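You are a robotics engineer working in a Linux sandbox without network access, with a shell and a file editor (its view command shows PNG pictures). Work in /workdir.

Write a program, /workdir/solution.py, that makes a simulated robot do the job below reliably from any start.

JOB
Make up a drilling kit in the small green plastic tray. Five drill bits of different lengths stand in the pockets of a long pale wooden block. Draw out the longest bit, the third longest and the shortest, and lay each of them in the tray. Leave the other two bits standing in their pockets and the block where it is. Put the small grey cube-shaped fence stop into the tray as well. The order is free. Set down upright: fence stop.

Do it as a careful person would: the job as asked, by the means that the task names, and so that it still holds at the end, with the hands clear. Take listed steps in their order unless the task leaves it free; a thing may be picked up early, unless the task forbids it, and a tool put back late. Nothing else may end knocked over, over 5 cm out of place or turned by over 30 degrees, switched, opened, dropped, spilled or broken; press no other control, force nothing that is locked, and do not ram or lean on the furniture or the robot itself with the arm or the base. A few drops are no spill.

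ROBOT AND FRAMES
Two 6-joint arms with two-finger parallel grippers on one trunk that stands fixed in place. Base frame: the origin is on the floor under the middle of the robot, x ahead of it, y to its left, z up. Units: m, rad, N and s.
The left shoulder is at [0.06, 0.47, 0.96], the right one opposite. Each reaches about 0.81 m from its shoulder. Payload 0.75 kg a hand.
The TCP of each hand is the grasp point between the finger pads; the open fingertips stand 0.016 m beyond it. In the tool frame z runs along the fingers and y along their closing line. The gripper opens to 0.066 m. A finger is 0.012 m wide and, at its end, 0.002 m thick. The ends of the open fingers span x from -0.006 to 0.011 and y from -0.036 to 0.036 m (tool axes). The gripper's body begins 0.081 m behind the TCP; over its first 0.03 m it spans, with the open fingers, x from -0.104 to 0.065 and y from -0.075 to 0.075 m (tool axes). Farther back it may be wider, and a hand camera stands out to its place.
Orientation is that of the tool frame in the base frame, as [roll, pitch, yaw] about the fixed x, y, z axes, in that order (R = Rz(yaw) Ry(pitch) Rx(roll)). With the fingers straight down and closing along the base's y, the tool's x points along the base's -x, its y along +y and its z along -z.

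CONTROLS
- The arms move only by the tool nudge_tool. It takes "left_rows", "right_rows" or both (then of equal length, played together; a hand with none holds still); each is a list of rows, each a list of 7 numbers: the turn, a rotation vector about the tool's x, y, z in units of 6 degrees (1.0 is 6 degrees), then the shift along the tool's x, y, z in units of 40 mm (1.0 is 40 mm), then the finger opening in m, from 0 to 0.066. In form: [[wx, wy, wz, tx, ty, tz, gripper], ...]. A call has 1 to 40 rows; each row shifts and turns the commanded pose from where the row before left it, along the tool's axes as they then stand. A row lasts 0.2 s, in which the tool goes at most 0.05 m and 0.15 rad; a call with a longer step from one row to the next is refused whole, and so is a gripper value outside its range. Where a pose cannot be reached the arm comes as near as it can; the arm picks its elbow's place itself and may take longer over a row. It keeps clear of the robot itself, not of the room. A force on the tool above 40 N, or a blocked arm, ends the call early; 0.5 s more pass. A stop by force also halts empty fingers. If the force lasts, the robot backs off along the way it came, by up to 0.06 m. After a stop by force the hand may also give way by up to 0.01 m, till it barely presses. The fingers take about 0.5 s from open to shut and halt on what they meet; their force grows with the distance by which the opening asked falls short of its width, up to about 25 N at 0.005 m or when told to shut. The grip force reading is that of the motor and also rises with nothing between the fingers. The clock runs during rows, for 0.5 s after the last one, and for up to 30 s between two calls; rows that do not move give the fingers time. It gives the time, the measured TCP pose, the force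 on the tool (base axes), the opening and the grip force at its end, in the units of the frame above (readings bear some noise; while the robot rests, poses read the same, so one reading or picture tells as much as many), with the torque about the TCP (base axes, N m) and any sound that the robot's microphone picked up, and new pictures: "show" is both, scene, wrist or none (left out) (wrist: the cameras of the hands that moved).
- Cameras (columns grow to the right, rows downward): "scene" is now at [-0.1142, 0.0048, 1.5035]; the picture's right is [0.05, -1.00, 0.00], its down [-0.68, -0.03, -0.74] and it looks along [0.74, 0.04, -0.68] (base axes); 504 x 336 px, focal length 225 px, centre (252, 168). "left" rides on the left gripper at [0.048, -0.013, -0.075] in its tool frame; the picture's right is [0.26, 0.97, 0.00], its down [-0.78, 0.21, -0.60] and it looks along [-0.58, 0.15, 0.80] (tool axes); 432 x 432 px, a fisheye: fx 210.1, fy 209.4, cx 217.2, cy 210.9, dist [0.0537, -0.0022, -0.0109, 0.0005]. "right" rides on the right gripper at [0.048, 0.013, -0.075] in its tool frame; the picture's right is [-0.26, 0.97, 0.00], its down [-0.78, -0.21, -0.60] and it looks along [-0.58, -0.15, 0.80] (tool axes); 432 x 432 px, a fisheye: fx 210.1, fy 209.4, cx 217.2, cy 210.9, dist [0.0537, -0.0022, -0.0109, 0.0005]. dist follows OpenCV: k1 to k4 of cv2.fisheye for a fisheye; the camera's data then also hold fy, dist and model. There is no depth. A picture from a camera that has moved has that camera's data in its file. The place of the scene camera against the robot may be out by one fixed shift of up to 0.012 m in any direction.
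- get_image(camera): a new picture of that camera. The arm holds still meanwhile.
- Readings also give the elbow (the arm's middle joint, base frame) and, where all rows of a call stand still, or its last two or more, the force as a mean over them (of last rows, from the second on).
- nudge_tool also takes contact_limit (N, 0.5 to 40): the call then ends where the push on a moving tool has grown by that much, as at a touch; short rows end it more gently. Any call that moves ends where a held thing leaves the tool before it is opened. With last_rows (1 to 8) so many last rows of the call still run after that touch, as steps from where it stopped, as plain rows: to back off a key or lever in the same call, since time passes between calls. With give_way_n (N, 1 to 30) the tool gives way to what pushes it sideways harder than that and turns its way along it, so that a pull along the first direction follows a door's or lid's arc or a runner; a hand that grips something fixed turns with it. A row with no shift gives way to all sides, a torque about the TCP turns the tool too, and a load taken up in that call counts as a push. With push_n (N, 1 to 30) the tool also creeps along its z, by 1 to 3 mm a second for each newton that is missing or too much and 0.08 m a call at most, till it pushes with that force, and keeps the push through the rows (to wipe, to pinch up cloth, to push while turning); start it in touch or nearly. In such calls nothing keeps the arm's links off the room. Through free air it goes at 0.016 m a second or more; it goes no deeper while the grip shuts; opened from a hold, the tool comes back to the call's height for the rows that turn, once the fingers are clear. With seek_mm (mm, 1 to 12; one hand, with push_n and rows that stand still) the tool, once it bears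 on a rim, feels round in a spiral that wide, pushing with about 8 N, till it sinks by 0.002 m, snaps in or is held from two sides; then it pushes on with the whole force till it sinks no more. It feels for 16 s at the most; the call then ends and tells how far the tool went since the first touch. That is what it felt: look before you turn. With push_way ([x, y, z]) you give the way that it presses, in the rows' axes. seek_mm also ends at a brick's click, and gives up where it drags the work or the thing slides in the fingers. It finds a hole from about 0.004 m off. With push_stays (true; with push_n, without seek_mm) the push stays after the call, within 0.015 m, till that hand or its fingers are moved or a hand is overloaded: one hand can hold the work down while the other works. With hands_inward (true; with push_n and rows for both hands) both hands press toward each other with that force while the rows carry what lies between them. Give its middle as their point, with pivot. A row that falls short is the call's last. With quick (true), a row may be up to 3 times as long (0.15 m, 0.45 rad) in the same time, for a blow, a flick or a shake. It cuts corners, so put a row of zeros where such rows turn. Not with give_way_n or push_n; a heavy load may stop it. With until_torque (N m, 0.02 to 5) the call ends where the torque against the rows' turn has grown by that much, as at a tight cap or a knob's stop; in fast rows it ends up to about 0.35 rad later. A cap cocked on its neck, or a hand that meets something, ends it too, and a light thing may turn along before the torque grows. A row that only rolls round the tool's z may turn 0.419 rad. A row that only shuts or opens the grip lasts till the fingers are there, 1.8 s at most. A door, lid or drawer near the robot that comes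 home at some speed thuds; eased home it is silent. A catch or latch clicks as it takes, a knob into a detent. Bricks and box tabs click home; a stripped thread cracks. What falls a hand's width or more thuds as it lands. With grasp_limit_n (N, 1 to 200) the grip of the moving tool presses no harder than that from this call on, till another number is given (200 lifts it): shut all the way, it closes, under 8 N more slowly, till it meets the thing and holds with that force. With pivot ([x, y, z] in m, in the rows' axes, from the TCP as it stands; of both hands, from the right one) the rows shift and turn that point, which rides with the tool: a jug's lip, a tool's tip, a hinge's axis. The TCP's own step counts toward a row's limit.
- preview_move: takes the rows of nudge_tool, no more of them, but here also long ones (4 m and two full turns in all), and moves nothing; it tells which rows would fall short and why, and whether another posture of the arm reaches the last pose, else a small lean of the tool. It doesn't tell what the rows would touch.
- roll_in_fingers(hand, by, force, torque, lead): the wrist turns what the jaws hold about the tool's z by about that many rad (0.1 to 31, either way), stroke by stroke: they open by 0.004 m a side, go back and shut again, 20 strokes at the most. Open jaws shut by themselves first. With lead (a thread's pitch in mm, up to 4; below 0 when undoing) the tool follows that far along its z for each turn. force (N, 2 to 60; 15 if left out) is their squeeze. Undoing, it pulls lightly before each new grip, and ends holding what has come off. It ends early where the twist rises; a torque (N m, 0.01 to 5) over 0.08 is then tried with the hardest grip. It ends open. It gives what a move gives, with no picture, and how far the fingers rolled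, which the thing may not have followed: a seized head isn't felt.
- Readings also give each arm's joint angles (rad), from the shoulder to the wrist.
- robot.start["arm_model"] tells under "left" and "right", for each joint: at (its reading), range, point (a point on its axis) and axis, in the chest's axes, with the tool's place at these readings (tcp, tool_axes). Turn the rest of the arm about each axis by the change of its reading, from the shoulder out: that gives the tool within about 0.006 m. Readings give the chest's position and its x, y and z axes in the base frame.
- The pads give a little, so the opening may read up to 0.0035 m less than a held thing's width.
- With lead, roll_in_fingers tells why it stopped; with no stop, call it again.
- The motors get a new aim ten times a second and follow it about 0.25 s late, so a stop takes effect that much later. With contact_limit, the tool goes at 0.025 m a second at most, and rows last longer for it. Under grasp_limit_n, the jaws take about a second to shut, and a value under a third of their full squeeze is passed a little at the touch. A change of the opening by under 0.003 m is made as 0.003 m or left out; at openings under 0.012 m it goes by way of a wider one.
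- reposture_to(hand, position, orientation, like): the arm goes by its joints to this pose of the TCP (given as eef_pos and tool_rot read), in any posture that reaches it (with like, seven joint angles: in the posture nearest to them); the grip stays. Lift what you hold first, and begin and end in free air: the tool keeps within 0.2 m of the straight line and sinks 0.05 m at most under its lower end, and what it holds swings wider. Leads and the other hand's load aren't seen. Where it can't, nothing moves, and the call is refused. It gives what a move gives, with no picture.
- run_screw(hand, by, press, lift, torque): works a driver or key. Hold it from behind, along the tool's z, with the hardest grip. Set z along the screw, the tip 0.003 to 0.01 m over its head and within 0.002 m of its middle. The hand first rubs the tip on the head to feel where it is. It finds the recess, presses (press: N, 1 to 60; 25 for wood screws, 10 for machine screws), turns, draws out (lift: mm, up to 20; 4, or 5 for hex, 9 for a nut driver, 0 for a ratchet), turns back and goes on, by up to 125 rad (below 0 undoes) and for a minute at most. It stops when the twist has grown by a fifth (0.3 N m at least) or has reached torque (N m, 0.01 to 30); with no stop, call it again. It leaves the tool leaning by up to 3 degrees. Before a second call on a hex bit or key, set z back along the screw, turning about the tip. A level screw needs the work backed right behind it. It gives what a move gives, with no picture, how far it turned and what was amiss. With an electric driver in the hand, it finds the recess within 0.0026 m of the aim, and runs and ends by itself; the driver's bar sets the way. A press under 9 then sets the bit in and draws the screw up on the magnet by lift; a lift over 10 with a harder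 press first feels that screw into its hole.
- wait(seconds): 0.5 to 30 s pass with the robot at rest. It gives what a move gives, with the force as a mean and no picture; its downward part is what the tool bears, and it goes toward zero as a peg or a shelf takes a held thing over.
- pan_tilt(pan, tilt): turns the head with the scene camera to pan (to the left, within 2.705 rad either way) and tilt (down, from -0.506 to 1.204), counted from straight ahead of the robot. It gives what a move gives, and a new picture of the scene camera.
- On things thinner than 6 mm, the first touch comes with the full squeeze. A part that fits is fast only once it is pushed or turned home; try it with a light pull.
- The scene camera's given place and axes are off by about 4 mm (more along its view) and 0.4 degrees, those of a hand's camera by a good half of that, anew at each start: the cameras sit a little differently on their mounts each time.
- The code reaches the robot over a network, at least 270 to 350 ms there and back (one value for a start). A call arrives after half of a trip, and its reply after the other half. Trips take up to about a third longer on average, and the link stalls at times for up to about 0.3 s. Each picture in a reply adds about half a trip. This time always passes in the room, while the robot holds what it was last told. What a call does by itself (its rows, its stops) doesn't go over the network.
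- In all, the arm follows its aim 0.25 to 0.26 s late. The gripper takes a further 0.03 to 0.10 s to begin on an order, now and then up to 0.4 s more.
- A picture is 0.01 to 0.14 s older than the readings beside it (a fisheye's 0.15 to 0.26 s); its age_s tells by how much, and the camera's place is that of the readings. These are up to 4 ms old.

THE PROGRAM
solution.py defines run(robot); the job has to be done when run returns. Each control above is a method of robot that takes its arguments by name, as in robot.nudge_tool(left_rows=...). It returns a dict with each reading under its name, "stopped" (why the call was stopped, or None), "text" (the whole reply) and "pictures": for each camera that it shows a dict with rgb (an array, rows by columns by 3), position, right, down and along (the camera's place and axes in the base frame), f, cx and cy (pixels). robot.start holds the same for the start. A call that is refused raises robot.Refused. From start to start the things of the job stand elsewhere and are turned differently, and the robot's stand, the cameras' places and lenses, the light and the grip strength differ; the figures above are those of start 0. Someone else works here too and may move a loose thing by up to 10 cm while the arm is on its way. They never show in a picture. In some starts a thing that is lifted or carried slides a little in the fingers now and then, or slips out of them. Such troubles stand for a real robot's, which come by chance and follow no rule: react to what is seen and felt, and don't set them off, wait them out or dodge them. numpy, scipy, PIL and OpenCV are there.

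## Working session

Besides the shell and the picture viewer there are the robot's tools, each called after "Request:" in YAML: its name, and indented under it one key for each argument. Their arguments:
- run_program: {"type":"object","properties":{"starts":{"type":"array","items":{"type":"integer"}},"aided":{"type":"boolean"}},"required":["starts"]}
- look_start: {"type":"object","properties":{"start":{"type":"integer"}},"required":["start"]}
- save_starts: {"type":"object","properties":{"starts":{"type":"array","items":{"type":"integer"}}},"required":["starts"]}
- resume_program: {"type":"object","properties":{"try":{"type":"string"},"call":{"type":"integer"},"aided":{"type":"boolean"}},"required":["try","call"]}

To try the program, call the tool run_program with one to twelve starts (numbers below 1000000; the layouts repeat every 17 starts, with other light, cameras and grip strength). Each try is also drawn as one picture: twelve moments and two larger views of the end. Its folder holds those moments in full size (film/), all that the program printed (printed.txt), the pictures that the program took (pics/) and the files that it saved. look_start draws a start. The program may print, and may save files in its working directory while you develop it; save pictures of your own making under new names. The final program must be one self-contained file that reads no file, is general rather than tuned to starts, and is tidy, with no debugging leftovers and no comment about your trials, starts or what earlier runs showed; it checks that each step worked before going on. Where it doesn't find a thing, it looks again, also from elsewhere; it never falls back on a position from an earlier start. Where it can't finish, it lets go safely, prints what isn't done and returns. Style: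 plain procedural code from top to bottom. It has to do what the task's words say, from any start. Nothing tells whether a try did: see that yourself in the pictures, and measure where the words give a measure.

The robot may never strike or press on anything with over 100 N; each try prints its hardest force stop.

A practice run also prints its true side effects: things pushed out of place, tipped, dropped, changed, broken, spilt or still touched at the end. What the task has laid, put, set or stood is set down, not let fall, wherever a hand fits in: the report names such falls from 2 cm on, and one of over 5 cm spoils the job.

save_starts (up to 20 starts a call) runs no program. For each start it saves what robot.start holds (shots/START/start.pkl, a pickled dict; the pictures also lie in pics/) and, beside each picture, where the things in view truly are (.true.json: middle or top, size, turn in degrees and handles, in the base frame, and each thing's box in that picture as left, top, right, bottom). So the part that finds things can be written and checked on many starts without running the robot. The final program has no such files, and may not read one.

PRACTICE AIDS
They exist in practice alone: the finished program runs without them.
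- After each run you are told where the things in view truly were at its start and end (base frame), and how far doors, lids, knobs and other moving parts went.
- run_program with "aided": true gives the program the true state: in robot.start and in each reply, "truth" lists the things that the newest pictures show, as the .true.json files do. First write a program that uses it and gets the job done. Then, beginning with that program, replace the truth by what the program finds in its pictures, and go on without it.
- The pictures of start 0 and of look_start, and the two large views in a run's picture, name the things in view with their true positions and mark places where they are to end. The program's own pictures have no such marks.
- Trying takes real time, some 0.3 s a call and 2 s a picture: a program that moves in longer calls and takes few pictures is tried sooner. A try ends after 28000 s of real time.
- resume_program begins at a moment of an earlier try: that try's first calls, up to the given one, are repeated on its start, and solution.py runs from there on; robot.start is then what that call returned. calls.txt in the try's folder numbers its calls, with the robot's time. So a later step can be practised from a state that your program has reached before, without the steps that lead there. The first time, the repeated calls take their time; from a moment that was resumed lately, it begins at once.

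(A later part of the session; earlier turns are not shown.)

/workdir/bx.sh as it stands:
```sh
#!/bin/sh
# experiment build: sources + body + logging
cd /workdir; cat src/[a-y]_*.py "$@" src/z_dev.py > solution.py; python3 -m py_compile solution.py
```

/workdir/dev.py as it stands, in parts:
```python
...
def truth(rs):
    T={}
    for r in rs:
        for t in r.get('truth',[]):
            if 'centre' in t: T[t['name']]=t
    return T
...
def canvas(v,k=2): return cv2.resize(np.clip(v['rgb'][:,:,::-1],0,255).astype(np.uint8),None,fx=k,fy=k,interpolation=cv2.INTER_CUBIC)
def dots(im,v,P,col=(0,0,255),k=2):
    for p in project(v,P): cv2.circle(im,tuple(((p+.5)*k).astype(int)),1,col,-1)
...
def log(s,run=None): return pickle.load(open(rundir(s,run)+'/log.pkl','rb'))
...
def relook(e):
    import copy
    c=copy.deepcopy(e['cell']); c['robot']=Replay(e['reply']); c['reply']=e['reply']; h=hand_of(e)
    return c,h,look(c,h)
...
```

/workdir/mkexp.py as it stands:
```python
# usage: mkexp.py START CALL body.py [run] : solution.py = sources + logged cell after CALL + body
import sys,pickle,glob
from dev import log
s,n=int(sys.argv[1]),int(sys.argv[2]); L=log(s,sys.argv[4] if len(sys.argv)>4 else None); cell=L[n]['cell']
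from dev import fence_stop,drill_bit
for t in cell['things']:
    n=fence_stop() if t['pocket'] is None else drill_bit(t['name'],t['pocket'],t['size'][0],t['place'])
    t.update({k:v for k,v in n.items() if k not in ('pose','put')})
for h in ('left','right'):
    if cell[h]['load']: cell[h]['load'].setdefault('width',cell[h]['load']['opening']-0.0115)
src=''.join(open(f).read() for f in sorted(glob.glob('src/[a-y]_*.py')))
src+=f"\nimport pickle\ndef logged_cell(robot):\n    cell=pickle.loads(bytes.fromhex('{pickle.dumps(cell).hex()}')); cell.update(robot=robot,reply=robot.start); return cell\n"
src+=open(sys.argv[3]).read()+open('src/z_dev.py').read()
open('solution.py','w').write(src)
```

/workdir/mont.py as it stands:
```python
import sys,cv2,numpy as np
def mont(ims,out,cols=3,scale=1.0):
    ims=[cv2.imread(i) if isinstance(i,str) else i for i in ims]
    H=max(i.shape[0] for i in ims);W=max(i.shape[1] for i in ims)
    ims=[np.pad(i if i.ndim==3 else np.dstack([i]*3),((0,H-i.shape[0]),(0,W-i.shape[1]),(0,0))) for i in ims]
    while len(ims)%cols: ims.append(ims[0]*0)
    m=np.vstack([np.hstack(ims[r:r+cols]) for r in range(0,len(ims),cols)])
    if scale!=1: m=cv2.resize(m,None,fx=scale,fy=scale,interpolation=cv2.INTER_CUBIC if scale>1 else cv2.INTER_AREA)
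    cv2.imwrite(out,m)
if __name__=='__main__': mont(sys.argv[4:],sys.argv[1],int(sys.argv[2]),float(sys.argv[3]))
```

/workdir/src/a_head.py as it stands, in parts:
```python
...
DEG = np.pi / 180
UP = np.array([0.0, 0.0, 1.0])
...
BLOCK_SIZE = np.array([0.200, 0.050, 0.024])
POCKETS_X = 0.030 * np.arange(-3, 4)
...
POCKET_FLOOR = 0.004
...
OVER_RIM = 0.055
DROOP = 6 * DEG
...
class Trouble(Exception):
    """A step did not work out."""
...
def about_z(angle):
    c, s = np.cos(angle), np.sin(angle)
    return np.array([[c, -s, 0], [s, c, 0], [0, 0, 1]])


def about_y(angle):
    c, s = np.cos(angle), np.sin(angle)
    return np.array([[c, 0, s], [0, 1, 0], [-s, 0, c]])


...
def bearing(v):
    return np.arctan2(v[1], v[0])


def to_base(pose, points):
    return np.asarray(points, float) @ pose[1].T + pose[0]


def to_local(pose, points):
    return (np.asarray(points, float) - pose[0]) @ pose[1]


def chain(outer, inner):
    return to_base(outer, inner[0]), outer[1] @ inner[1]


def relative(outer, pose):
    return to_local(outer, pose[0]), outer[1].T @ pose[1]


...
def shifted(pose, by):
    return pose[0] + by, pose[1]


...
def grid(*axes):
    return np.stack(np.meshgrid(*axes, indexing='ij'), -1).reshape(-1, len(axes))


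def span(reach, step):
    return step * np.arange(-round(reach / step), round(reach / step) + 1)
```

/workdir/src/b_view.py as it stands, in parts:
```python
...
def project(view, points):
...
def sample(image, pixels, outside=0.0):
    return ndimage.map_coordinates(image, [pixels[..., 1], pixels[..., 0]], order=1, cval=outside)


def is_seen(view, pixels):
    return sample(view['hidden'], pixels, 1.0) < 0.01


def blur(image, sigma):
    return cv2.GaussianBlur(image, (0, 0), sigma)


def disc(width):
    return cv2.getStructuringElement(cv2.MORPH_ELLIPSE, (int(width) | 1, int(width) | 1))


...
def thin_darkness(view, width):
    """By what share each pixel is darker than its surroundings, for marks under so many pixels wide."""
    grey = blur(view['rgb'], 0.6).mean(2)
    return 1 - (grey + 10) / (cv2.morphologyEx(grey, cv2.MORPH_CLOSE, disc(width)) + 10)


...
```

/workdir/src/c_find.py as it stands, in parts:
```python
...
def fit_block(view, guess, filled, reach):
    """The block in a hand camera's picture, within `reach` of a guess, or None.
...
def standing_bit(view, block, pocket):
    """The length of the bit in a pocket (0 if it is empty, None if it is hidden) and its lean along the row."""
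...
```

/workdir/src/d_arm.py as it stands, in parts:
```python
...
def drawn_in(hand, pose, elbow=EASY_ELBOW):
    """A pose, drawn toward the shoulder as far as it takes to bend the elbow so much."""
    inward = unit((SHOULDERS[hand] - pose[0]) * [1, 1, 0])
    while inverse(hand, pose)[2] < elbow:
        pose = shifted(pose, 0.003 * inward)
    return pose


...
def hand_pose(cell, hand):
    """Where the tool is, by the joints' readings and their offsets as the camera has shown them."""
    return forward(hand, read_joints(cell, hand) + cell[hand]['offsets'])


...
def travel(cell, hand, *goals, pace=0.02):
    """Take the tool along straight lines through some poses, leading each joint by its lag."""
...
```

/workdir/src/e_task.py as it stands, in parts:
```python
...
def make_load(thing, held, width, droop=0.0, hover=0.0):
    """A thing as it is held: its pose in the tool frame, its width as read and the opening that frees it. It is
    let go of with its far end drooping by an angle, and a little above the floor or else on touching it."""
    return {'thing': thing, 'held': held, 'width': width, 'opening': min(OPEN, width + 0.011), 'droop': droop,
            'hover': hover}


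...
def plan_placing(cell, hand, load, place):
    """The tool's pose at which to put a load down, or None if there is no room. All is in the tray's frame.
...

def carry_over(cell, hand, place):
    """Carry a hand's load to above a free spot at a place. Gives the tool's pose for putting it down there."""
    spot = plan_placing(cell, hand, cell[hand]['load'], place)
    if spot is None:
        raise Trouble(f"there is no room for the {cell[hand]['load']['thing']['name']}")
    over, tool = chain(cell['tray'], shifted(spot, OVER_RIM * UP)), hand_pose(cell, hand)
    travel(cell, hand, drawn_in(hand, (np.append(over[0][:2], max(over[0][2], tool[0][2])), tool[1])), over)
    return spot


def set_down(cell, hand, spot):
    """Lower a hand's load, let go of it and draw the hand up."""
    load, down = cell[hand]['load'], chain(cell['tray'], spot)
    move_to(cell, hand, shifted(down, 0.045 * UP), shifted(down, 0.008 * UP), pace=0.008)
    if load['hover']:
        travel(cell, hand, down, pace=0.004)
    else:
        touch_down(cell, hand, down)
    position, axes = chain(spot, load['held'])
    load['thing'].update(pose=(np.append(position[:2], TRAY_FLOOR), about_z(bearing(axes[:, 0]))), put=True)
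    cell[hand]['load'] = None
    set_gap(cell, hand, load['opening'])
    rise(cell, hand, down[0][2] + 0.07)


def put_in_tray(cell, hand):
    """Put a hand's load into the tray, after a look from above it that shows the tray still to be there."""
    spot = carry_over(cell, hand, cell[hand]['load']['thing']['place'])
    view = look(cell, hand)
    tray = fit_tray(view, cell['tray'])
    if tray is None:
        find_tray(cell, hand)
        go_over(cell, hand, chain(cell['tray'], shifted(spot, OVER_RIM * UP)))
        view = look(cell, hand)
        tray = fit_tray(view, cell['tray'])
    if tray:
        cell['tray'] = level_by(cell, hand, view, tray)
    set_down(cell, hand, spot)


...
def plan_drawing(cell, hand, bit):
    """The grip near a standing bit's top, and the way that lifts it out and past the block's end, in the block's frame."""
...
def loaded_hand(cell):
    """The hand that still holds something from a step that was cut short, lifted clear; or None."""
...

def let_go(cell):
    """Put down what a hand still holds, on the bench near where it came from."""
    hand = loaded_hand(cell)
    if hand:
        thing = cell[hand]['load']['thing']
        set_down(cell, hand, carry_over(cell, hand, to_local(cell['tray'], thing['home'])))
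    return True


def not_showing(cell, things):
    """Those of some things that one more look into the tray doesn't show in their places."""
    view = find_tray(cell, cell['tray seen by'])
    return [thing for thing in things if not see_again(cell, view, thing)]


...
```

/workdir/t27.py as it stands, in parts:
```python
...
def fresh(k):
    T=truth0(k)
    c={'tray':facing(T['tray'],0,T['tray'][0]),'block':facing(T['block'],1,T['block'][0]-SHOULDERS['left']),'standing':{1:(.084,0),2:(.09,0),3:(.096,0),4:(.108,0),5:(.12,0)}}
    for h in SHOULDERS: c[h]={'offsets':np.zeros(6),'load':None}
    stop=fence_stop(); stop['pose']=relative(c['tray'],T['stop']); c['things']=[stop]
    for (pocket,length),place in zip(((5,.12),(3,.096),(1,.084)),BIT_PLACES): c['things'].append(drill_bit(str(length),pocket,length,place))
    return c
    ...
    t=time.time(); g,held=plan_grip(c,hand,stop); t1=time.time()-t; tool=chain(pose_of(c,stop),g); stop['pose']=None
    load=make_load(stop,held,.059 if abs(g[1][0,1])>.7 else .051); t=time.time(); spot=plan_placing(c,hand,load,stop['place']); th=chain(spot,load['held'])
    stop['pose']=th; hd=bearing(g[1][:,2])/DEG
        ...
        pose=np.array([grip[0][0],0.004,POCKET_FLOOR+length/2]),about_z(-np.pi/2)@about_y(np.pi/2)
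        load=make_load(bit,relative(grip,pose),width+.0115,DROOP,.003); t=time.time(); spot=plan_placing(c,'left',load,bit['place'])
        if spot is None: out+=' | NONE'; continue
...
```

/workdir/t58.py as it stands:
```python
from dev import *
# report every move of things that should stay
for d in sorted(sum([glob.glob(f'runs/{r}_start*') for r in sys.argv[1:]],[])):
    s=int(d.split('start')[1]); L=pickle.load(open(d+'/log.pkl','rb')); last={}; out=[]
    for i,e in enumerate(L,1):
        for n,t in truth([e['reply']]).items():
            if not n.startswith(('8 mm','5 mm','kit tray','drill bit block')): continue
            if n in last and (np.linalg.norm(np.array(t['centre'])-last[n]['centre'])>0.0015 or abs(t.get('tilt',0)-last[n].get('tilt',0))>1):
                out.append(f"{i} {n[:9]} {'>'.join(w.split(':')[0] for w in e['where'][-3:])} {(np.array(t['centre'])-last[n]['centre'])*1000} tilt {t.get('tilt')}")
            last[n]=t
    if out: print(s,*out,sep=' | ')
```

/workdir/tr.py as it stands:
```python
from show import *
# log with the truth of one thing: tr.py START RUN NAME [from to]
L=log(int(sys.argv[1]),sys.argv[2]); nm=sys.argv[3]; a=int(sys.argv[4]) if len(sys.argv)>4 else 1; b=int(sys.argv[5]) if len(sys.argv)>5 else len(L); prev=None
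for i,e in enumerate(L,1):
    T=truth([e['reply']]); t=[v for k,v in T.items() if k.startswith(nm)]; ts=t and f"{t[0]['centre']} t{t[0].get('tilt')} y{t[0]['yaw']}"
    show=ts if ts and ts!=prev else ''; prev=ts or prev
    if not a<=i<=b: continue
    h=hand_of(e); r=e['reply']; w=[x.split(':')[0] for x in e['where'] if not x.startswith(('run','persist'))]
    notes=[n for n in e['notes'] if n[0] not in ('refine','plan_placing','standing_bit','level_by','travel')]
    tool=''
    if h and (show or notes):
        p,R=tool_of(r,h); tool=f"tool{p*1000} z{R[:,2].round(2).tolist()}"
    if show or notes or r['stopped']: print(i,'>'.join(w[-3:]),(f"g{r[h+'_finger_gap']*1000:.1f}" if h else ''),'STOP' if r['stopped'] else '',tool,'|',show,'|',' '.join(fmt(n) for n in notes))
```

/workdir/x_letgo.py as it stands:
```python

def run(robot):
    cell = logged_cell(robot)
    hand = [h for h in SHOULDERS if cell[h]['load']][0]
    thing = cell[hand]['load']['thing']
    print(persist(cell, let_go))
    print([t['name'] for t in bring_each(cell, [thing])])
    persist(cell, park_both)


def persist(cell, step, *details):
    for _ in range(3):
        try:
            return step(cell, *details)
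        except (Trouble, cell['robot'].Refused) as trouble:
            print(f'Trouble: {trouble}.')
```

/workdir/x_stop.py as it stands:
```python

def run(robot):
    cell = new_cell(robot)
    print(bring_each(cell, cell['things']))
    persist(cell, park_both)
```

```bash
cd /workdir && python3 - <<'EOF'
s=open('src/e_task.py').read()
old=s[s.index("def carry_over"):s.index("def set_down")]
new='''def carry_over(cell, hand, places):
    """Carry a hand's load to above a free spot at one of some places. Gives the tool's pose for putting it down there."""
    load = cell[hand]['load']
    spot = next(filter(None, (plan_placing(cell, hand, load, place) for place in places)), None)
    if spot is None:
        raise Trouble(f"there is no room for the {load['thing']['name']}")
    over, tool = chain(cell['tray'], shifted(spot, OVER_RIM * UP)), hand_pose(cell, hand)
    travel(cell, hand, drawn_in(hand, (np.append(over[0][:2], max(over[0][2], tool[0][2])), tool[1])), over)
    return spot


'''
s=s.replace(old,new)
s=s.replace("spot = carry_over(cell, hand, cell[hand]['load']['thing']['place'])","spot = carry_over(cell, hand, [cell[hand]['load']['thing']['place']])")
old=s[s.index("def let_go"):s.index("def not_showing")]
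new='''def let_go(cell):
    """Put down what a hand still holds, wherever there is room between where it came from and the tray."""
    hand = loaded_hand(cell)
    if hand:
        home = to_local(cell['tray'], cell[hand]['load']['thing']['home'])
        set_down(cell, hand, carry_over(cell, hand, np.linspace(home, 0, 5)))
    return True


'''
s=s.replace(old,new)
open('src/e_task.py','w').write(s)
EOF
cat > t68.py <<'EOF'
from t27 import *
for k in map(int,sys.argv[1:]):
    c=fresh(k); c['things'][0]['pose']=(np.array([.056,-.026,.004]),np.eye(3)); out=[]
    for bit,width in list(zip(c['things'][1:],(.0086,.0046,.0025)))[::2]:
        pocket,length=bit['pocket'],bit['size'][0]
        grip,away=plan_drawing(c,'left',bit); del c['standing'][pocket]
        pose=np.array([grip[0][0],0.004,POCKET_FLOOR+length/2]),about_z(-np.pi/2)@about_y(np.pi/2)
        load=make_load(bit,relative(grip,pose),width,DROOP,.003); home=to_local(c['tray'],to_base(c['block'],[0,.07,0]))
        for n,place in enumerate(np.linspace(home,0,5)):
            spot=plan_placing(c,'left',load,place)
            if spot: th=chain(spot,load['held']); out.append((n,(th[0][:2]*1000).round().tolist(),round(bearing(th[1][:,0])/DEG))); break
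    print(k,out,flush=True)
EOF
sed -i "s/make_load(bit,relative(grip,pose),width+.0115,DROOP,.003)/make_load(bit,relative(grip,pose),width,DROOP,.003)/; s/make_load(stop,held,.059 if abs(g\[1\]\[0,1\])>.7 else .051)/make_load(stop,held,.049 if abs(g[1][0,1])>.7 else .041)/" t27.py
(OMP_NUM_THREADS=1 python3 t68.py 0 3 6 > my/o1.txt 2>&1 &  OMP_NUM_THREADS=1 python3 t68.py 8 10 13 > my/o2.txt 2>&1; wait); cat my/o1.txt my/o2.txt; python3 mkexp.py 119 98 x_letgo.py 016
```

```text
0 [(2, [46.0, 110.0], 15), (2, [46.0, 98.0], -15)]
3 [(0, [25.0, 200.0], 70), (0, [33.0, 160.0], 60)]
6 [(0, [33.0, 172.0], 55), (0, [33.0, 160.0], 60)]
8 [(3, [5.0, 39.0], 10), (3, [-7.0, 39.0], 10)]
10 [(3, [5.0, 39.0], 10), (3, [-19.0, 31.0], 10)]
13 [(3, [5.0, 39.0], 10), (3, [-31.0, 31.0], 20)]
```

Request:
resume_program:
  try: "016_start119"
  call: 98
  aided: true

```text
start 119: the program ran to its end; ended at 375 s after 57 calls; force stops 0; side effects: none; picture: runs/024_start119/film.png
truly, at the start (base frame, m): 10 mm drill bit middle [0.502, 0.05, 0.924], turned -135.0 degrees; kit tray top [0.424, -0.099, 0.866], turned -45.0 degrees; 6 mm drill bit middle [0.544, 0.092, 0.912], turned -135.0 degrees; 4 mm drill bit middle [0.587, 0.134, 0.906], turned -135.0 degrees; fence stop middle [0.711, -0.198, 0.884], turned 57.0 degrees; kit tray middle [0.424, -0.099, 0.877], turned -45.0 degrees; 8 mm drill bit middle [0.523, 0.071, 0.918], turned -135.0 degrees; drill bit block middle [0.544, 0.092, 0.872], turned -135.0 degrees; 5 mm drill bit middle [0.566, 0.113, 0.909], turned -135.0 degrees
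truly, at the end (base frame, m): 10 mm drill bit middle [0.437, -0.07, 0.87], turned 49.0 degrees; kit tray top [0.424, -0.1, 0.866], turned -45.0 degrees; 6 mm drill bit middle [0.411, -0.083, 0.869], turned 60.0 degrees; 4 mm drill bit middle [0.587, 0.134, 0.906], turned -135.0 degrees; fence stop middle [0.447, -0.148, 0.887], turned 42.0 degrees
True
Trouble: the third longest bit does not rest in the tray as it should.
[]
calls 57 pictures 8
```

```bash
cd /workdir && python3 tr.py 119 024 "6 mm" | cut -c1-220 | head -50; python3 t58.py 024
```

```text
1 rise>move_to>travel g4.6  tool[ 485.5    9.5 1074.8] z[0.5, -0.5, -0.71] | [0.491, 0.005, 1.05] t1 y-134.0 | 
2 let_go>carry_over>travel g4.6  tool[504.1 -33.7 942.9] z[0.55, -0.33, -0.76] | [0.525, -0.046, 0.934] t85 y60.0 | 
3 set_down>move_to>travel g4.6  tool[503.8 -33.1 891.4] z[0.55, -0.33, -0.77] | [0.525, -0.045, 0.883] t85 y60.0 | 
4 set_down>move_to>travel g4.6  tool[502.8 -31.4 886.5] z[0.55, -0.32, -0.77] | [0.524, -0.044, 0.878] t84 y60.0 | 
5 set_down>move_to>travel g4.6  tool[503.9 -35.5 895.1] z[0.55, -0.34, -0.77] | [0.525, -0.048, 0.886] t85 y59.0 | 
6 let_go>set_down>travel g4.6  tool[503.6 -32.2 885.7] z[0.55, -0.33, -0.77] | [0.524, -0.045, 0.877] t85 y59.0 | 
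7 let_go>set_down>set_gap g16.5  tool[503.3 -32.5 885.6] z[0.55, -0.33, -0.77] | [0.523, -0.044, 0.865] t92 y59.0 | 
13 find_tray>look_at>look g65.4  tool[ 369.8  -18.6 1000.1] z[0.32, -0.49, -0.81] |  | fit_tray[ 421.1 -100.9  858.5]-46,[0.1 0.5] lying[520.  -44.2 865.7]150 mark 0.59
18 take>find_block>look g65.4  tool[ 489.9  153.1 1070.3] z[0.54, -0.51, -0.67] |  | fit_block[539.1  93.3 863.4]-136,[ 0.  -0.1]
22 find_tray>look_at>look g65.4  tool[ 371.2  -18.9 1000.6] z[0.32, -0.49, -0.81] |  | fit_tray[420.4 -99.2 858.7]-46,[-0.1  0.1]
27 find_bit>look_at>look g65.4  tool[ 462.2   25.9 1019.8] z[0.35, -0.37, -0.86] |  | lying[510.5 -40.4 865.8]147 mark 0.70 plan_grip
33 take>pick_up>look g24.5  tool[494.6 -26.3 931.3] z[0.48, -0.45, -0.75] |  | lying[513.5 -37.4 865.8]147 mark 0.77
35 take>pick_up>look g24.5  tool[499.8 -23.2 933.4] z[0.49, -0.45, -0.75] |  | lying[513.5 -37.4 865.8]147 mark 0.77
39 pick_up>grasp>set_gap g4.4  tool[516.4 -35.2 878.6] z[0.49, -0.45, -0.75] | [0.525, -0.044, 0.866] t93 y49.0 | 
40 rise>move_to>travel g4.4  tool[ 494.9  -16.6 1008.6] z[0.48, -0.44, -0.76] | [0.504, -0.024, 0.996] t91 y49.0 | 
41 rise>move_to>travel g4.4  tool[ 496.1  -15.2 1024.5] z[0.49, -0.45, -0.75] | [0.506, -0.023, 1.012] t93 y49.0 | 
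42 put_in_tray>carry_over>travel g4.4  tool[399.5 -77.3 943.6] z[0.56, -0.36, -0.75] | [0.411, -0.084, 0.933] t93 y60.0 | 
43 bring>put_in_tray>look g4.4  tool[399.4 -77.2 943.1] z[0.56, -0.36, -0.75] | [0.411, -0.084, 0.932] t93 y60.0 | fit_tray[424.1 -97.1 860. ]-45,[-0.2 -0.8]
44 set_down>move_to>travel g4.4  tool[397.3 -80.3 890.8] z[0.56, -0.34, -0.76] | [0.409, -0.087, 0.879] t90 y60.0 | 
45 set_down>move_to>travel g4.4  tool[398.3 -77.5 885.6] z[0.56, -0.34, -0.76] | [0.41, -0.084, 0.874] t90 y60.0 | 
46 set_down>move_to>travel g4.4  tool[399.  -79.6 890.4] z[0.56, -0.34, -0.76] | [0.411, -0.086, 0.879] t90 y60.0 | 
47 set_down>move_to>travel g4.4  tool[397.8 -79.1 886.9] z[0.55, -0.34, -0.76] | [0.409, -0.086, 0.875] t89 y60.0 | 
48 set_down>touch_down>travel g4.4  tool[398.4 -78.1 882.1] z[0.56, -0.34, -0.76] | [0.41, -0.085, 0.871] t90 y60.0 | 
49 put_in_tray>set_down>set_gap g15.4  tool[399.6 -77.5 882.4] z[0.57, -0.33, -0.75] | [0.411, -0.083, 0.869] t92 y60.0 | 
55 find_tray>look_at>look g65.7  tool[376.6 -17.8 996.8] z[0.32, -0.49, -0.81] |  | fit_tray[ 421.2 -101.   862.2]-45,[0.2 0.7] lying[408.7 -81.9 868.9]150 mark 0.65
```

```bash
cd /workdir && ./bx.sh x_stop.py
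```

```text
(no output)
```

Request:
resume_program:
  try: "008_start120"
  call: 35
  aided: true

```text
start 120: the program ran to its end; ended at 173 s after 39 calls; force stops 0; side effects: none; picture: runs/025_start120/film.png
truly, at the start (base frame, m): 10 mm drill bit middle [0.502, 0.05, 0.924], turned -135.0 degrees; kit tray top [0.424, -0.099, 0.866], turned -45.0 degrees; 6 mm drill bit middle [0.544, 0.092, 0.912], turned -135.0 degrees; 4 mm drill bit middle [0.587, 0.134, 0.906], turned -135.0 degrees; fence stop middle [0.555, -0.269, 0.884], turned 45.0 degrees; kit tray middle [0.424, -0.099, 0.877], turned -45.0 degrees; 8 mm drill bit middle [0.523, 0.071, 0.918], turned -135.0 degrees; drill bit block middle [0.544, 0.092, 0.872], turned -135.0 degrees; 5 mm drill bit middle [0.566, 0.113, 0.909], turned -135.0 degrees
truly, at the end (base frame, m): 10 mm drill bit middle [0.502, 0.05, 0.924], turned -135.0 degrees; kit tray top [0.427, -0.109, 0.866], turned -41.0 degrees; 6 mm drill bit middle [0.544, 0.092, 0.912], turned -135.0 degrees; 4 mm drill bit middle [0.587, 0.134, 0.906], turned -135.0 degrees; fence stop middle [0.464, -0.144, 0.888], turned -151.0 degrees
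[]
calls 39 pictures 8
```

Request:
resume_program:
  try: "008_start129"
  call: 42
  aided: true

```text
start 129: the program ran to its end; ended at 212 s after 49 calls; force stops 0; side effects: none; picture: runs/026_start129/film.png
truly, at the start (base frame, m): 10 mm drill bit middle [0.573, 0.05, 0.924], turned -135.0 degrees; kit tray top [0.495, -0.099, 0.866], turned -45.0 degrees; 6 mm drill bit middle [0.615, 0.092, 0.912], turned -135.0 degrees; 4 mm drill bit middle [0.658, 0.134, 0.906], turned -135.0 degrees; fence stop middle [0.593, -0.247, 0.884], turned -11.0 degrees; kit tray middle [0.495, -0.099, 0.877], turned -45.0 degrees; 8 mm drill bit middle [0.594, 0.071, 0.918], turned -135.0 degrees; drill bit block middle [0.615, 0.092, 0.872], turned -135.0 degrees; 5 mm drill bit middle [0.636, 0.113, 0.909], turned -135.0 degrees
truly, at the end (base frame, m): 10 mm drill bit middle [0.573, 0.05, 0.924], turned -135.0 degrees; kit tray top [0.5, -0.119, 0.866], turned -41.0 degrees; 6 mm drill bit middle [0.615, 0.092, 0.912], turned -135.0 degrees; 4 mm drill bit middle [0.658, 0.134, 0.906], turned -135.0 degrees; fence stop middle [0.524, -0.167, 0.888], turned -159.0 degrees
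Trouble: the fence stop is no longer where it was.
[]
calls 49 pictures 9
```

```bash
cd /workdir && python3 tr.py 120 025 fence | cut -c1-250 | head -30; echo; python3 tr.py 129 026 fence | cut -c1-250 | head -30
```

```text
1 park_both>park>swing_to g51.0  tool[ 252.5 -551.1 1116.8] z[0.16, 0.01, -0.99] | [0.458, -0.164, 0.892] t91 y138.0 | 
7 find_tray>look_at>look g65.9  tool[ 353.8 -187.6  999. ] z[0.41, 0.39, -0.82] |  | fit_tray[ 431.7 -101.2  862.6]-42,[-1.2  0.5]
12 find_stop>look_at>look g65.9  tool[ 420.5 -228.3  998.2] z[0.48, 0.32, -0.82] |  | fit_stop[ 476.6 -171.3  893.2]68,[-44.   36.7] fit_tray[ 433.9 -100.9  860.5]-42,[-0.6  0.1] right_way_up[ 476.6 -171.3  893.2]68,[-44.   36.7] plan_grip
18 take>pick_up>look g65.9  tool[ 439.2 -139.9  958.1] z[0.4, -0.3, -0.87] |  | refit_stop[ 472.1 -170.6  891.5]83,[-43.6  37.2]
21 take>pick_up>look g65.9  tool[ 436.7 -140.7  957.8] z[0.39, -0.29, -0.87] |  | refit_stop[ 472.8 -170.9  890.3]74,[-43.7  37. ]
24 pick_up>grasp>set_gap g40.7  tool[ 448.6 -148.2  898.5] z[0.4, -0.29, -0.87] | [0.462, -0.16, 0.892] t91 y136.0 | 
25 rise>move_to>travel g40.7  tool[ 448.5 -148.2  948.9] z[0.39, -0.3, -0.87] | [0.462, -0.16, 0.942] t91 y98.0 | 
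26 put_in_tray>carry_over>travel g40.7  tool[ 456.  -145.5  951.6] z[0.76, 0.41, -0.5] | [0.471, -0.142, 0.937] t2 y-152.0 | 
27 bring>put_in_tray>look g40.7  tool[ 456.  -145.   952.2] z[0.76, 0.41, -0.5] | [0.471, -0.141, 0.938] t2 y-152.0 | fit_tray[ 422.6 -104.9  858.1]-42,[ 1.3 -0. ]
28 set_down>move_to>travel g40.7  tool[ 448.5 -151.6  905.1] z[0.75, 0.4, -0.52] | [0.463, -0.146, 0.892] t2 y-152.0 | 
29 set_down>move_to>travel g40.7  tool[ 448.3 -151.5  901.9] z[0.75, 0.41, -0.52] | [0.462, -0.146, 0.888] t2 y-151.0 | 
30 set_down>touch_down>travel g40.7  tool[ 450.1 -150.7  900.9] z[0.76, 0.41, -0.5] | [0.464, -0.145, 0.888] t1 y-151.0 | 
31 put_in_tray>set_down>set_gap g51.7  tool[ 450.1 -150.7  900.9] z[0.76, 0.41, -0.5] | [0.464, -0.144, 0.888] t1 y-151.0 | 
37 find_stop>look_at>look g65.7  tool[ 397.6 -197.4 1000.7] z[0.46, 0.37, -0.81] |  | fit_stop[ 464.  -147.4  869.1]26,[0. 0.] fit_tray[ 428.  -105.5  861.2]-42,[0.2 0.7]

1 park_both>park>swing_to g50.8  tool[ 252.  -550.6 1116.7] z[0.15, 0.01, -0.99] | [0.524, -0.17, 0.892] t91 y138.0 | 
7 find_tray>look_at>look g65.8  tool[ 428. -188.  999.] z[0.45, 0.35, -0.82] |  | fit_tray[ 503.5 -119.7  852.3]-37,[-2.6  5.8]
12 find_stop>look_at>look g65.8  tool[ 485.1 -229.8  992.8] z[0.48, 0.26, -0.84] |  | fit_stop[ 549.1 -170.8  895. ]-127,[-42.8  38.1] fit_tray[ 515.1 -104.   861.2]-42,[-0.8 -1.6] right_way_up[ 549.1 -170.8  895. ]53,[-42.8  38.1] plan_grip
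18 take>pick_up>look g65.8  tool[ 507.5 -141.3  957.5] z[0.49, -0.44, -0.75] |  | refit_stop None
23 find_stop>look_at>look g65.8  tool[ 462.8 -207.9  993.8] z[0.47, 0.29, -0.84] |  | fit_stop[ 549.  -171.4  892.4]61,[-43.4  37.4] fit_tray[ 507.8 -106.8  863. ]-43,[-0.4 -0.6] right_way_up[ 549.  -171.4  892.4]61,[-43.4  37.4] plan_grip
30 take>pick_up>look g65.8  tool[ 508.1 -143.8  954.4] z[0.49, -0.44, -0.75] |  | refit_stop[ 544.6 -174.1  892.4]-11,[-40.9  40.1]
33 pick_up>grasp>set_gap g40.9  tool[ 520.2 -157.   900.7] z[0.48, -0.49, -0.72] | [0.528, -0.167, 0.892] t91 y137.0 | 
34 rise>move_to>travel g40.9  tool[ 515.6 -159.9  947.3] z[0.47, -0.5, -0.73] | [0.523, -0.169, 0.938] t91 y102.0 | 
35 rise>move_to>travel g40.9  tool[ 514.9 -159.5  957.2] z[0.48, -0.49, -0.73] | [0.523, -0.169, 0.948] t91 y131.0 | 
36 put_in_tray>carry_over>travel g40.9  tool[ 522.4 -167.4  960.9] z[0.72, 0.27, -0.63] | [0.525, -0.167, 0.949] t4 y-158.0 | 
37 bring>put_in_tray>look g40.9  tool[ 522.  -167.6  960.8] z[0.72, 0.27, -0.63] |  | fit_tray[ 505.9 -104.   865.1]-43,[-0.2 -1.3]
38 set_down>move_to>travel g40.9  tool[ 523.8 -165.   913. ] z[0.72, 0.28, -0.63] | [0.525, -0.165, 0.899] t3 y-159.0 | 
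39 set_down>move_to>travel g40.9  tool[ 523.6 -166.   909.3] z[0.72, 0.28, -0.63] | [0.525, -0.166, 0.896] t4 y-158.0 | 
40 set_down>touch_down>travel g40.9  tool[ 523.1 -166.5  902.2] z[0.72, 0.28, -0.64] | [0.524, -0.167, 0.888] t3 y-159.0 | 
41 put_in_tray>set_down>set_gap g51.8  tool[ 522.9 -166.5  899.4] z[0.72, 0.27, -0.64] | [0.524, -0.167, 0.888] t1 y-159.0 | 
47 find_stop>look_at>look g65.8  tool[ 458.8 -211.5  997.2] z[0.47, 0.3, -0.83] |  | fit_stop[ 528.2 -162.4  862.8]20,[0. 0.] fit_tray[ 504.2 -109.7  857.4]-42,[0.3 0.3]
```

```bash
cd /workdir && cat > t69.py <<'EOF'
from dev import *
true={1:.084,2:.090,3:.096,4:.108,5:.120}; E=[]; first=[]; odd=[]
for d in sorted(sum([glob.glob(f'runs/{r}_start*') for r in sys.argv[1:]],[])):
    L=pickle.load(open(d+'/log.pkl','rb')); k=0
    for i,e in enumerate(L,1):
        b=[n[1] for n in e['notes'] if n[0]=='standing_bit']
        if len(b)==7:
            l=[x[0] for x in b]
            if any(x is None for x in l) or l[0] or l[6]: odd.append((d[5:],i,l)); continue
            err=[(l[p]-true[p])*1000 if l[p] else np.nan for p in true]; E.append(err)
            if k==0: first.append(err)
            if np.nanmax(np.abs(err))>3.5: odd.append((d[5:],i,np.round(err)))
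            k+=1
E=np.array(E); F=np.array(first); print(len(E),np.nanmean(E,0),np.nanstd(E,0),np.nanmin(E,0),np.nanmax(E,0))
D=np.diff(F,axis=1); print('first looks',len(F),'error of differences',D.min(0),D.max(0)); print(odd)
EOF
python3 t69.py 012 015 016
```

```text
142 [-0.6 -0.9 -1.3 -1.3 -0.8] [1.5 1.2 1.3 2.2 3.2] [-14.  -5.  -7. -23. -11.] [3. 3. 2. 3. 5.]
first looks 28 error of differences [-2. -3. -1. -9.] [2. 1. 2. 3.]
[('012_start133', 7, array([ 0.,  0., -2., -2., -9.])), ('012_start134', 7, array([-2., -2., -1., -1., -8.])), ('012_start134', 140, array([nan, -5., nan, -2., nan])), ('012_start137', 7, array([1., 2., 2., 1., 4.])), ('012_start137', 51, array([ 0., -5.,  0.,  1.,  1.])), ('012_start144', 137, array([-14.,  -1.,  nan,  -3.,  nan])), ('012_start144', 156, array([-2., -2., nan, -4., nan])), ('015_start144', 158, array([ nan,  -1.,  nan, -23.,  nan])), ('015_start150', 7, array([ -1.,  -1.,  -3.,  -1., -10.])), ('015_start152', 7, array([ 0.,  0., -2., -1., -9.])), ('015_start154', 7, array([2., 1., 2., 3., 5.])), ('016_start144', 54, array([-1., -2., -7., -2., -1.])), ('016_start150', 7, array([ -2.,  -1.,  -2.,  -2., -11.])), ('016_start150', 55, array([-1.,  0., -4., -4., -9.]))]
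```

```bash
cd /workdir && cat > t70.py <<'EOF'
from dev import *
def blockview(d,i):
    L=pickle.load(open(f'runs/{d}/log.pkl','rb')); e=L[i-1]
    for h in ('left','right'):
        l=e['cell'][h].get('load')
        if l: e['cell'][h]['load']=None
    c,h,v=relook(e); b=[n[1] for n in e['notes'] if n[0]=='fit_block'][0]
    b=fit_block(v,b,None,0.012)
    return v,b
if __name__=='__main__':
  ims=[]
  for d,i in (('016_start150',7),('015_start152',7),('012_start133',7),('016_start144',54),('012_start137',7),('015_start154',7)):
    v,b=blockview(d,i); im=canvas(v,4); true={1:.084,2:.090,3:.096,4:.108,5:.120}
    for p in range(1,6):
        l,lean=standing_bit(v,b,p)
        dots(im,v,to_base(b,[[POCKETS_X[p]+.008,0,l+POCKET_FLOOR]]),(0,0,255),4); dots(im,v,to_base(b,[[POCKETS_X[p]-.008,0,true[p]+POCKET_FLOOR]]),(255,255,0),4)
    x,y=(project(v,to_base(b,[0.01,0,.07]))*4).astype(int); ims.append(im[max(0,y-230):max(0,y-230)+460,x-400:x+400].copy())
  mont(ims,'my/m.png',2,1)
EOF
python3 t70.py
```

```text
(no output)
```

View /workdir/my/m.png

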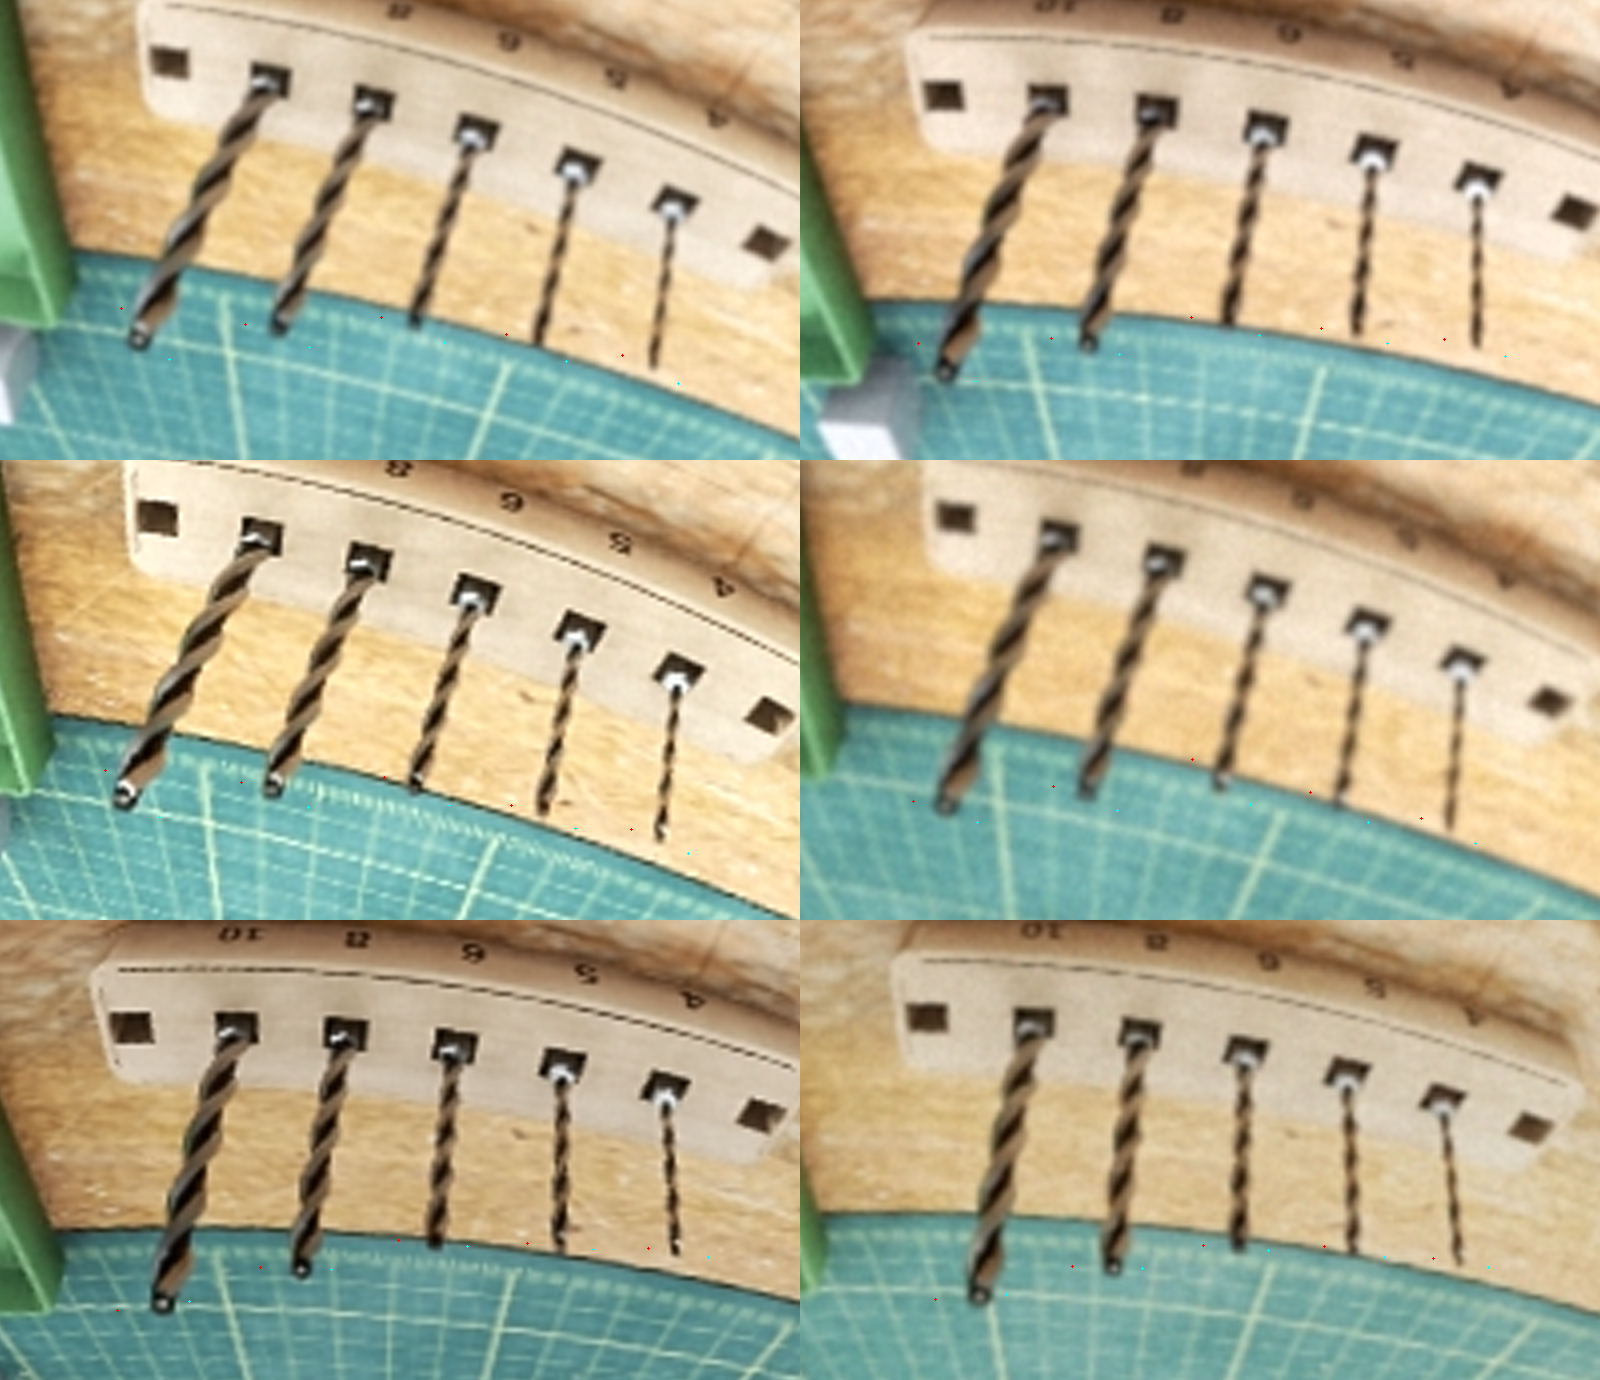

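```bash
cd /workdir && cat > t71.py <<'EOF'
from dev import *
S=[]
for d in sorted(sum([glob.glob(f'runs/{r}_start*') for r in ('008','012','015','016')],[])):
    L=pickle.load(open(d+'/log.pkl','rb'))
    for i,e in enumerate(L,1):
        b=[n[1] for n in e['notes'] if n[0]=='standing_bit']
        if len(b)!=7: continue
        for h in ('left','right'): e['cell'][h]['load']=None
        try: c,h,v=relook(e)
        except Exception as x: print(d,i,x); continue
        blk=fit_block(v,[n[1] for n in e['notes'] if n[0]=='fit_block'][0],None,0.012)
        if blk is None: print(d,i,'no fit'); continue
        T=truth([x['reply'] for x in L[:i]]); present={}
        for p,k in zip(range(1,6),('4','5','6','8','10')):
            t=T.get(k+' mm drill bit'); present[p]=(t is None or t['centre'][2]>0.9, 0 if t is None else t.get('tilt',0))
        v['rgb']=v['rgb'].astype(np.uint8); v['hidden']=v['hidden'].astype(np.uint8); S.append((d[5:],i,v,blk,present))
pickle.dump(S,open('my/blockviews.pkl','wb')); print(len(S))
EOF
python3 t71.py 2>&1 | tail; cat > t72.py <<'EOF'
from dev import *
import dev
S=pickle.load(open('my/blockviews.pkl','rb'))
for s in S: s[2]['rgb']=s[2]['rgb'].astype(np.float32); s[2]['hidden']=s[2]['hidden'].astype(np.float32)
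true={1:.084,2:.090,3:.096,4:.108,5:.120}
def chan(view,width,k=10):
    rgb=blur(view['rgb'],0.6); return 1-(rgb+k)/(cv2.morphologyEx(rgb,cv2.MORPH_CLOSE,disc(width))+k)
def measure(view,block,pocket,dark,share):
    heights = np.arange(BLOCK_SIZE[2] + 0.012, 0.15, 0.001)
    def across(lean, by):
        points = grid(POCKETS_X[pocket] + by, [0], heights)
        points[:, 0] += lean * (points[:, 2] - BLOCK_SIZE[2] / 2)
        pixels = project(view, to_base(block, points)).reshape(len(by), -1, 2)
        return sample(dark, pixels) * is_seen(view, pixels), is_seen(view, pixels)
    lean = max(span(0.22, 0.02), key=lambda lean: across(lean, span(0.002, 0.0005))[0][:, :45].mean())
    middle, seen = across(lean, span(0.004, 0.0005))
    sides = [across(lean, side * np.array([0.008, 0.009, 0.010]))[0].min(0) for side in (-1, 1)]
    contrast = middle.max(0) - np.maximum(*sides)
    usual = np.median(contrast[:30])
    end = np.argmax(np.cumsum(np.minimum(contrast, usual) - share * usual))
    return heights[end]-POCKET_FLOOR,usual
def report(name,f,share):
    E=[];U=[];V=[]
    for d,i,v,b,present in S:
        dark=f(v); row=[]
        for p in range(7):
            l,u=measure(v,b,p,dark,share); there=p in present and present[p][0]
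            (U if there else V).append(u)
            if p in true: row.append((l-true[p])*1000 if there and present[p][1]<3 else np.nan)
        E.append(row)
    E=np.array(E); D=np.diff(E,axis=1)
    print(name,share,'mean',np.nanmean(E,0),'min',np.nanmin(E,0),'max',np.nanmax(E,0),'diff',np.nanmin(D,0),np.nanmax(D,0),f'usual {min(U):.2f} empty {max(V):.2f}',flush=True)
    return E
if __name__=='__main__':
    V={'grey':lambda v:thin_darkness(v,27),'max':lambda v:chan(v,27).max(2),'green':lambda v:chan(v,27)[...,1],'max30':lambda v:chan(v,27,30).max(2),'gb':lambda v:chan(v,27)[...,1:].mean(2)}
    for n in sys.argv[1:]:
        for share in (0.5,0.4): report(n,V[n],share)
EOF
(OMP_NUM_THREADS=1 python3 t72.py grey green gb > my/o1.txt 2>&1 &  OMP_NUM_THREADS=1 python3 t72.py max max30 > my/o2.txt 2>&1; wait); cat my/o1.txt my/o2.txt
```

```text
200
grey 0.5 mean [-0.6 -1.  -1.5 -1.5 -1. ] min [ -2.  -5.  -8. -10. -11.] max [2. 2. 2. 2. 4.] diff [ -5.  -5.  -8. -10.] [2. 5. 6. 9.] usual 0.30 empty 0.05
grey 0.4 mean [-0.3 -0.6 -0.8 -0.7  0.3] min [ -2.  -4.  -4.  -3. -10.] max [3. 3. 3. 3. 7.] diff [ -2.  -4.  -2. -10.] [2. 2. 3. 8.] usual 0.30 empty 0.05
green 0.5 mean [-0.6 -1.1 -1.3 -0.9 -0.2] min [ -2.  -5.  -7.  -4. -10.] max [2. 2. 2. 3. 4.] diff [ -3.  -4.  -1. -10.] [2. 3. 5. 3.] usual 0.31 empty 0.04
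green 0.4 mean [-0.2 -0.7 -0.7 -0.4  0.4] min [-2. -4. -3. -3. -2.] max [2. 3. 3. 3. 4.] diff [-2. -3. -1. -1.] [2. 2. 2. 3.] usual 0.31 empty 0.04
gb 0.5 mean [-0.7 -1.1 -1.  -0.8  0.1] min [-3. -6. -4. -3. -3.] max [2. 2. 2. 3. 4.] diff [-3. -4. -1. -2.] [2. 3. 3. 2.] usual 0.32 empty 0.05
gb 0.4 mean [-0.3 -0.7 -0.5 -0.3  0.5] min [-2. -4. -3. -3. -1.] max [2. 3. 2. 3. 4.] diff [-2. -3. -1. -1.] [1. 2. 2. 2.] usual 0.32 empty 0.05
max 0.5 mean [-0.9 -1.3 -2.6 -4.4 -4.6] min [ -4.  -6.  -8. -10. -12.] max [2. 2. 2. 2. 2.] diff [ -4.  -6. -10.  -9.] [ 2.  5.  5. 10.] usual 0.33 empty 0.06
max 0.4 mean [-0.5 -0.9 -1.6 -2.6 -2.3] min [ -2.  -4.  -7. -10. -11.] max [2. 3. 2. 2. 3.] diff [-3. -5. -9. -9.] [2. 3. 4. 8.] usual 0.33 empty 0.06
max30 0.5 mean [-0.9 -1.3 -2.4 -4.2 -4.4] min [ -4.  -6.  -8. -10. -12.] max [2. 2. 2. 2. 2.] diff [ -4.  -6. -10.  -9.] [ 2.  5.  5. 10.] usual 0.30 empty 0.05
max30 0.4 mean [-0.5 -0.9 -1.5 -2.4 -2. ] min [ -2.  -4.  -7. -10. -11.] max [2. 3. 3. 2. 3.] diff [ -3.  -5.  -9. -11.] [1. 2. 5. 8.] usual 0.30 empty 0.05
```

```bash
cd /workdir && cat > t73.py <<'EOF'
from t72 import *
def gbmean(v):
    g=blur(v['rgb'],0.6)[...,1:].mean(2); return 1-(g+10)/(cv2.morphologyEx(g,cv2.MORPH_CLOSE,disc(27))+10)
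for share in map(float,sys.argv[1:]):
    E=report('gbmean',gbmean,share); D=np.diff(E,axis=1); print(np.nanstd(D,0),[(S[i][0],S[i][1]) for i in np.where(np.nanmax(np.abs(np.nan_to_num(D)),1)>2.5)[0]])
EOF
(OMP_NUM_THREADS=1 python3 t73.py .4 .25 > my/o1.txt 2>&1 &  OMP_NUM_THREADS=1 python3 t73.py .33 .2 > my/o2.txt 2>&1; wait); cat my/o1.txt my/o2.txt
```

```text
gbmean 0.4 mean [-0.3 -0.7 -0.5 -0.3  0.5] min [-2. -4. -3. -3. -2.] max [2. 3. 3. 3. 4.] diff [-2. -3. -1. -1.] [2. 2. 2. 2.] usual 0.32 empty 0.05
[0.8 1.1 0.8 0.6] [('015_start151', 7), ('016_start119', 7), ('016_start150', 55)]
gbmean 0.25 mean [ 0.1 -0.   0.2  0.3  1.8] min [-2. -2. -3. -2. -1.] max [ 3.  3.  3.  4. 19.] diff [-2. -4. -1. -1.] [ 2.  2.  2. 19.] usual 0.32 empty 0.05
[0.9 1.1 0.7 3.6] [('008_start127', 256), ('012_start144', 7), ('015_start144', 7), ('015_start151', 7), ('016_start144', 7)]
gbmean 0.33 mean [-0.1 -0.4 -0.2 -0.   1.3] min [-2. -3. -3. -2. -1.] max [ 3.  3.  3.  3. 18.] diff [-2. -3. -1. -1.] [ 2.  2.  3. 18.] usual 0.32 empty 0.05
[0.8 1.2 0.7 3.1] [('008_start127', 256), ('012_start144', 7), ('015_start144', 7), ('015_start151', 7), ('016_start119', 7), ('016_start144', 7)]
gbmean 0.2 mean [0.3 0.3 0.4 0.5 2.1] min [-1. -2. -2. -2.  0.] max [ 3.  4.  4.  5. 19.] diff [-2. -4. -1. -1.] [ 3.  2.  2. 18.] usual 0.32 empty 0.05
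[1.  1.1 0.7 3.5] [('008_start127', 256), ('012_start144', 7), ('015_start144', 7), ('015_start151', 7), ('016_start144', 7)]
```

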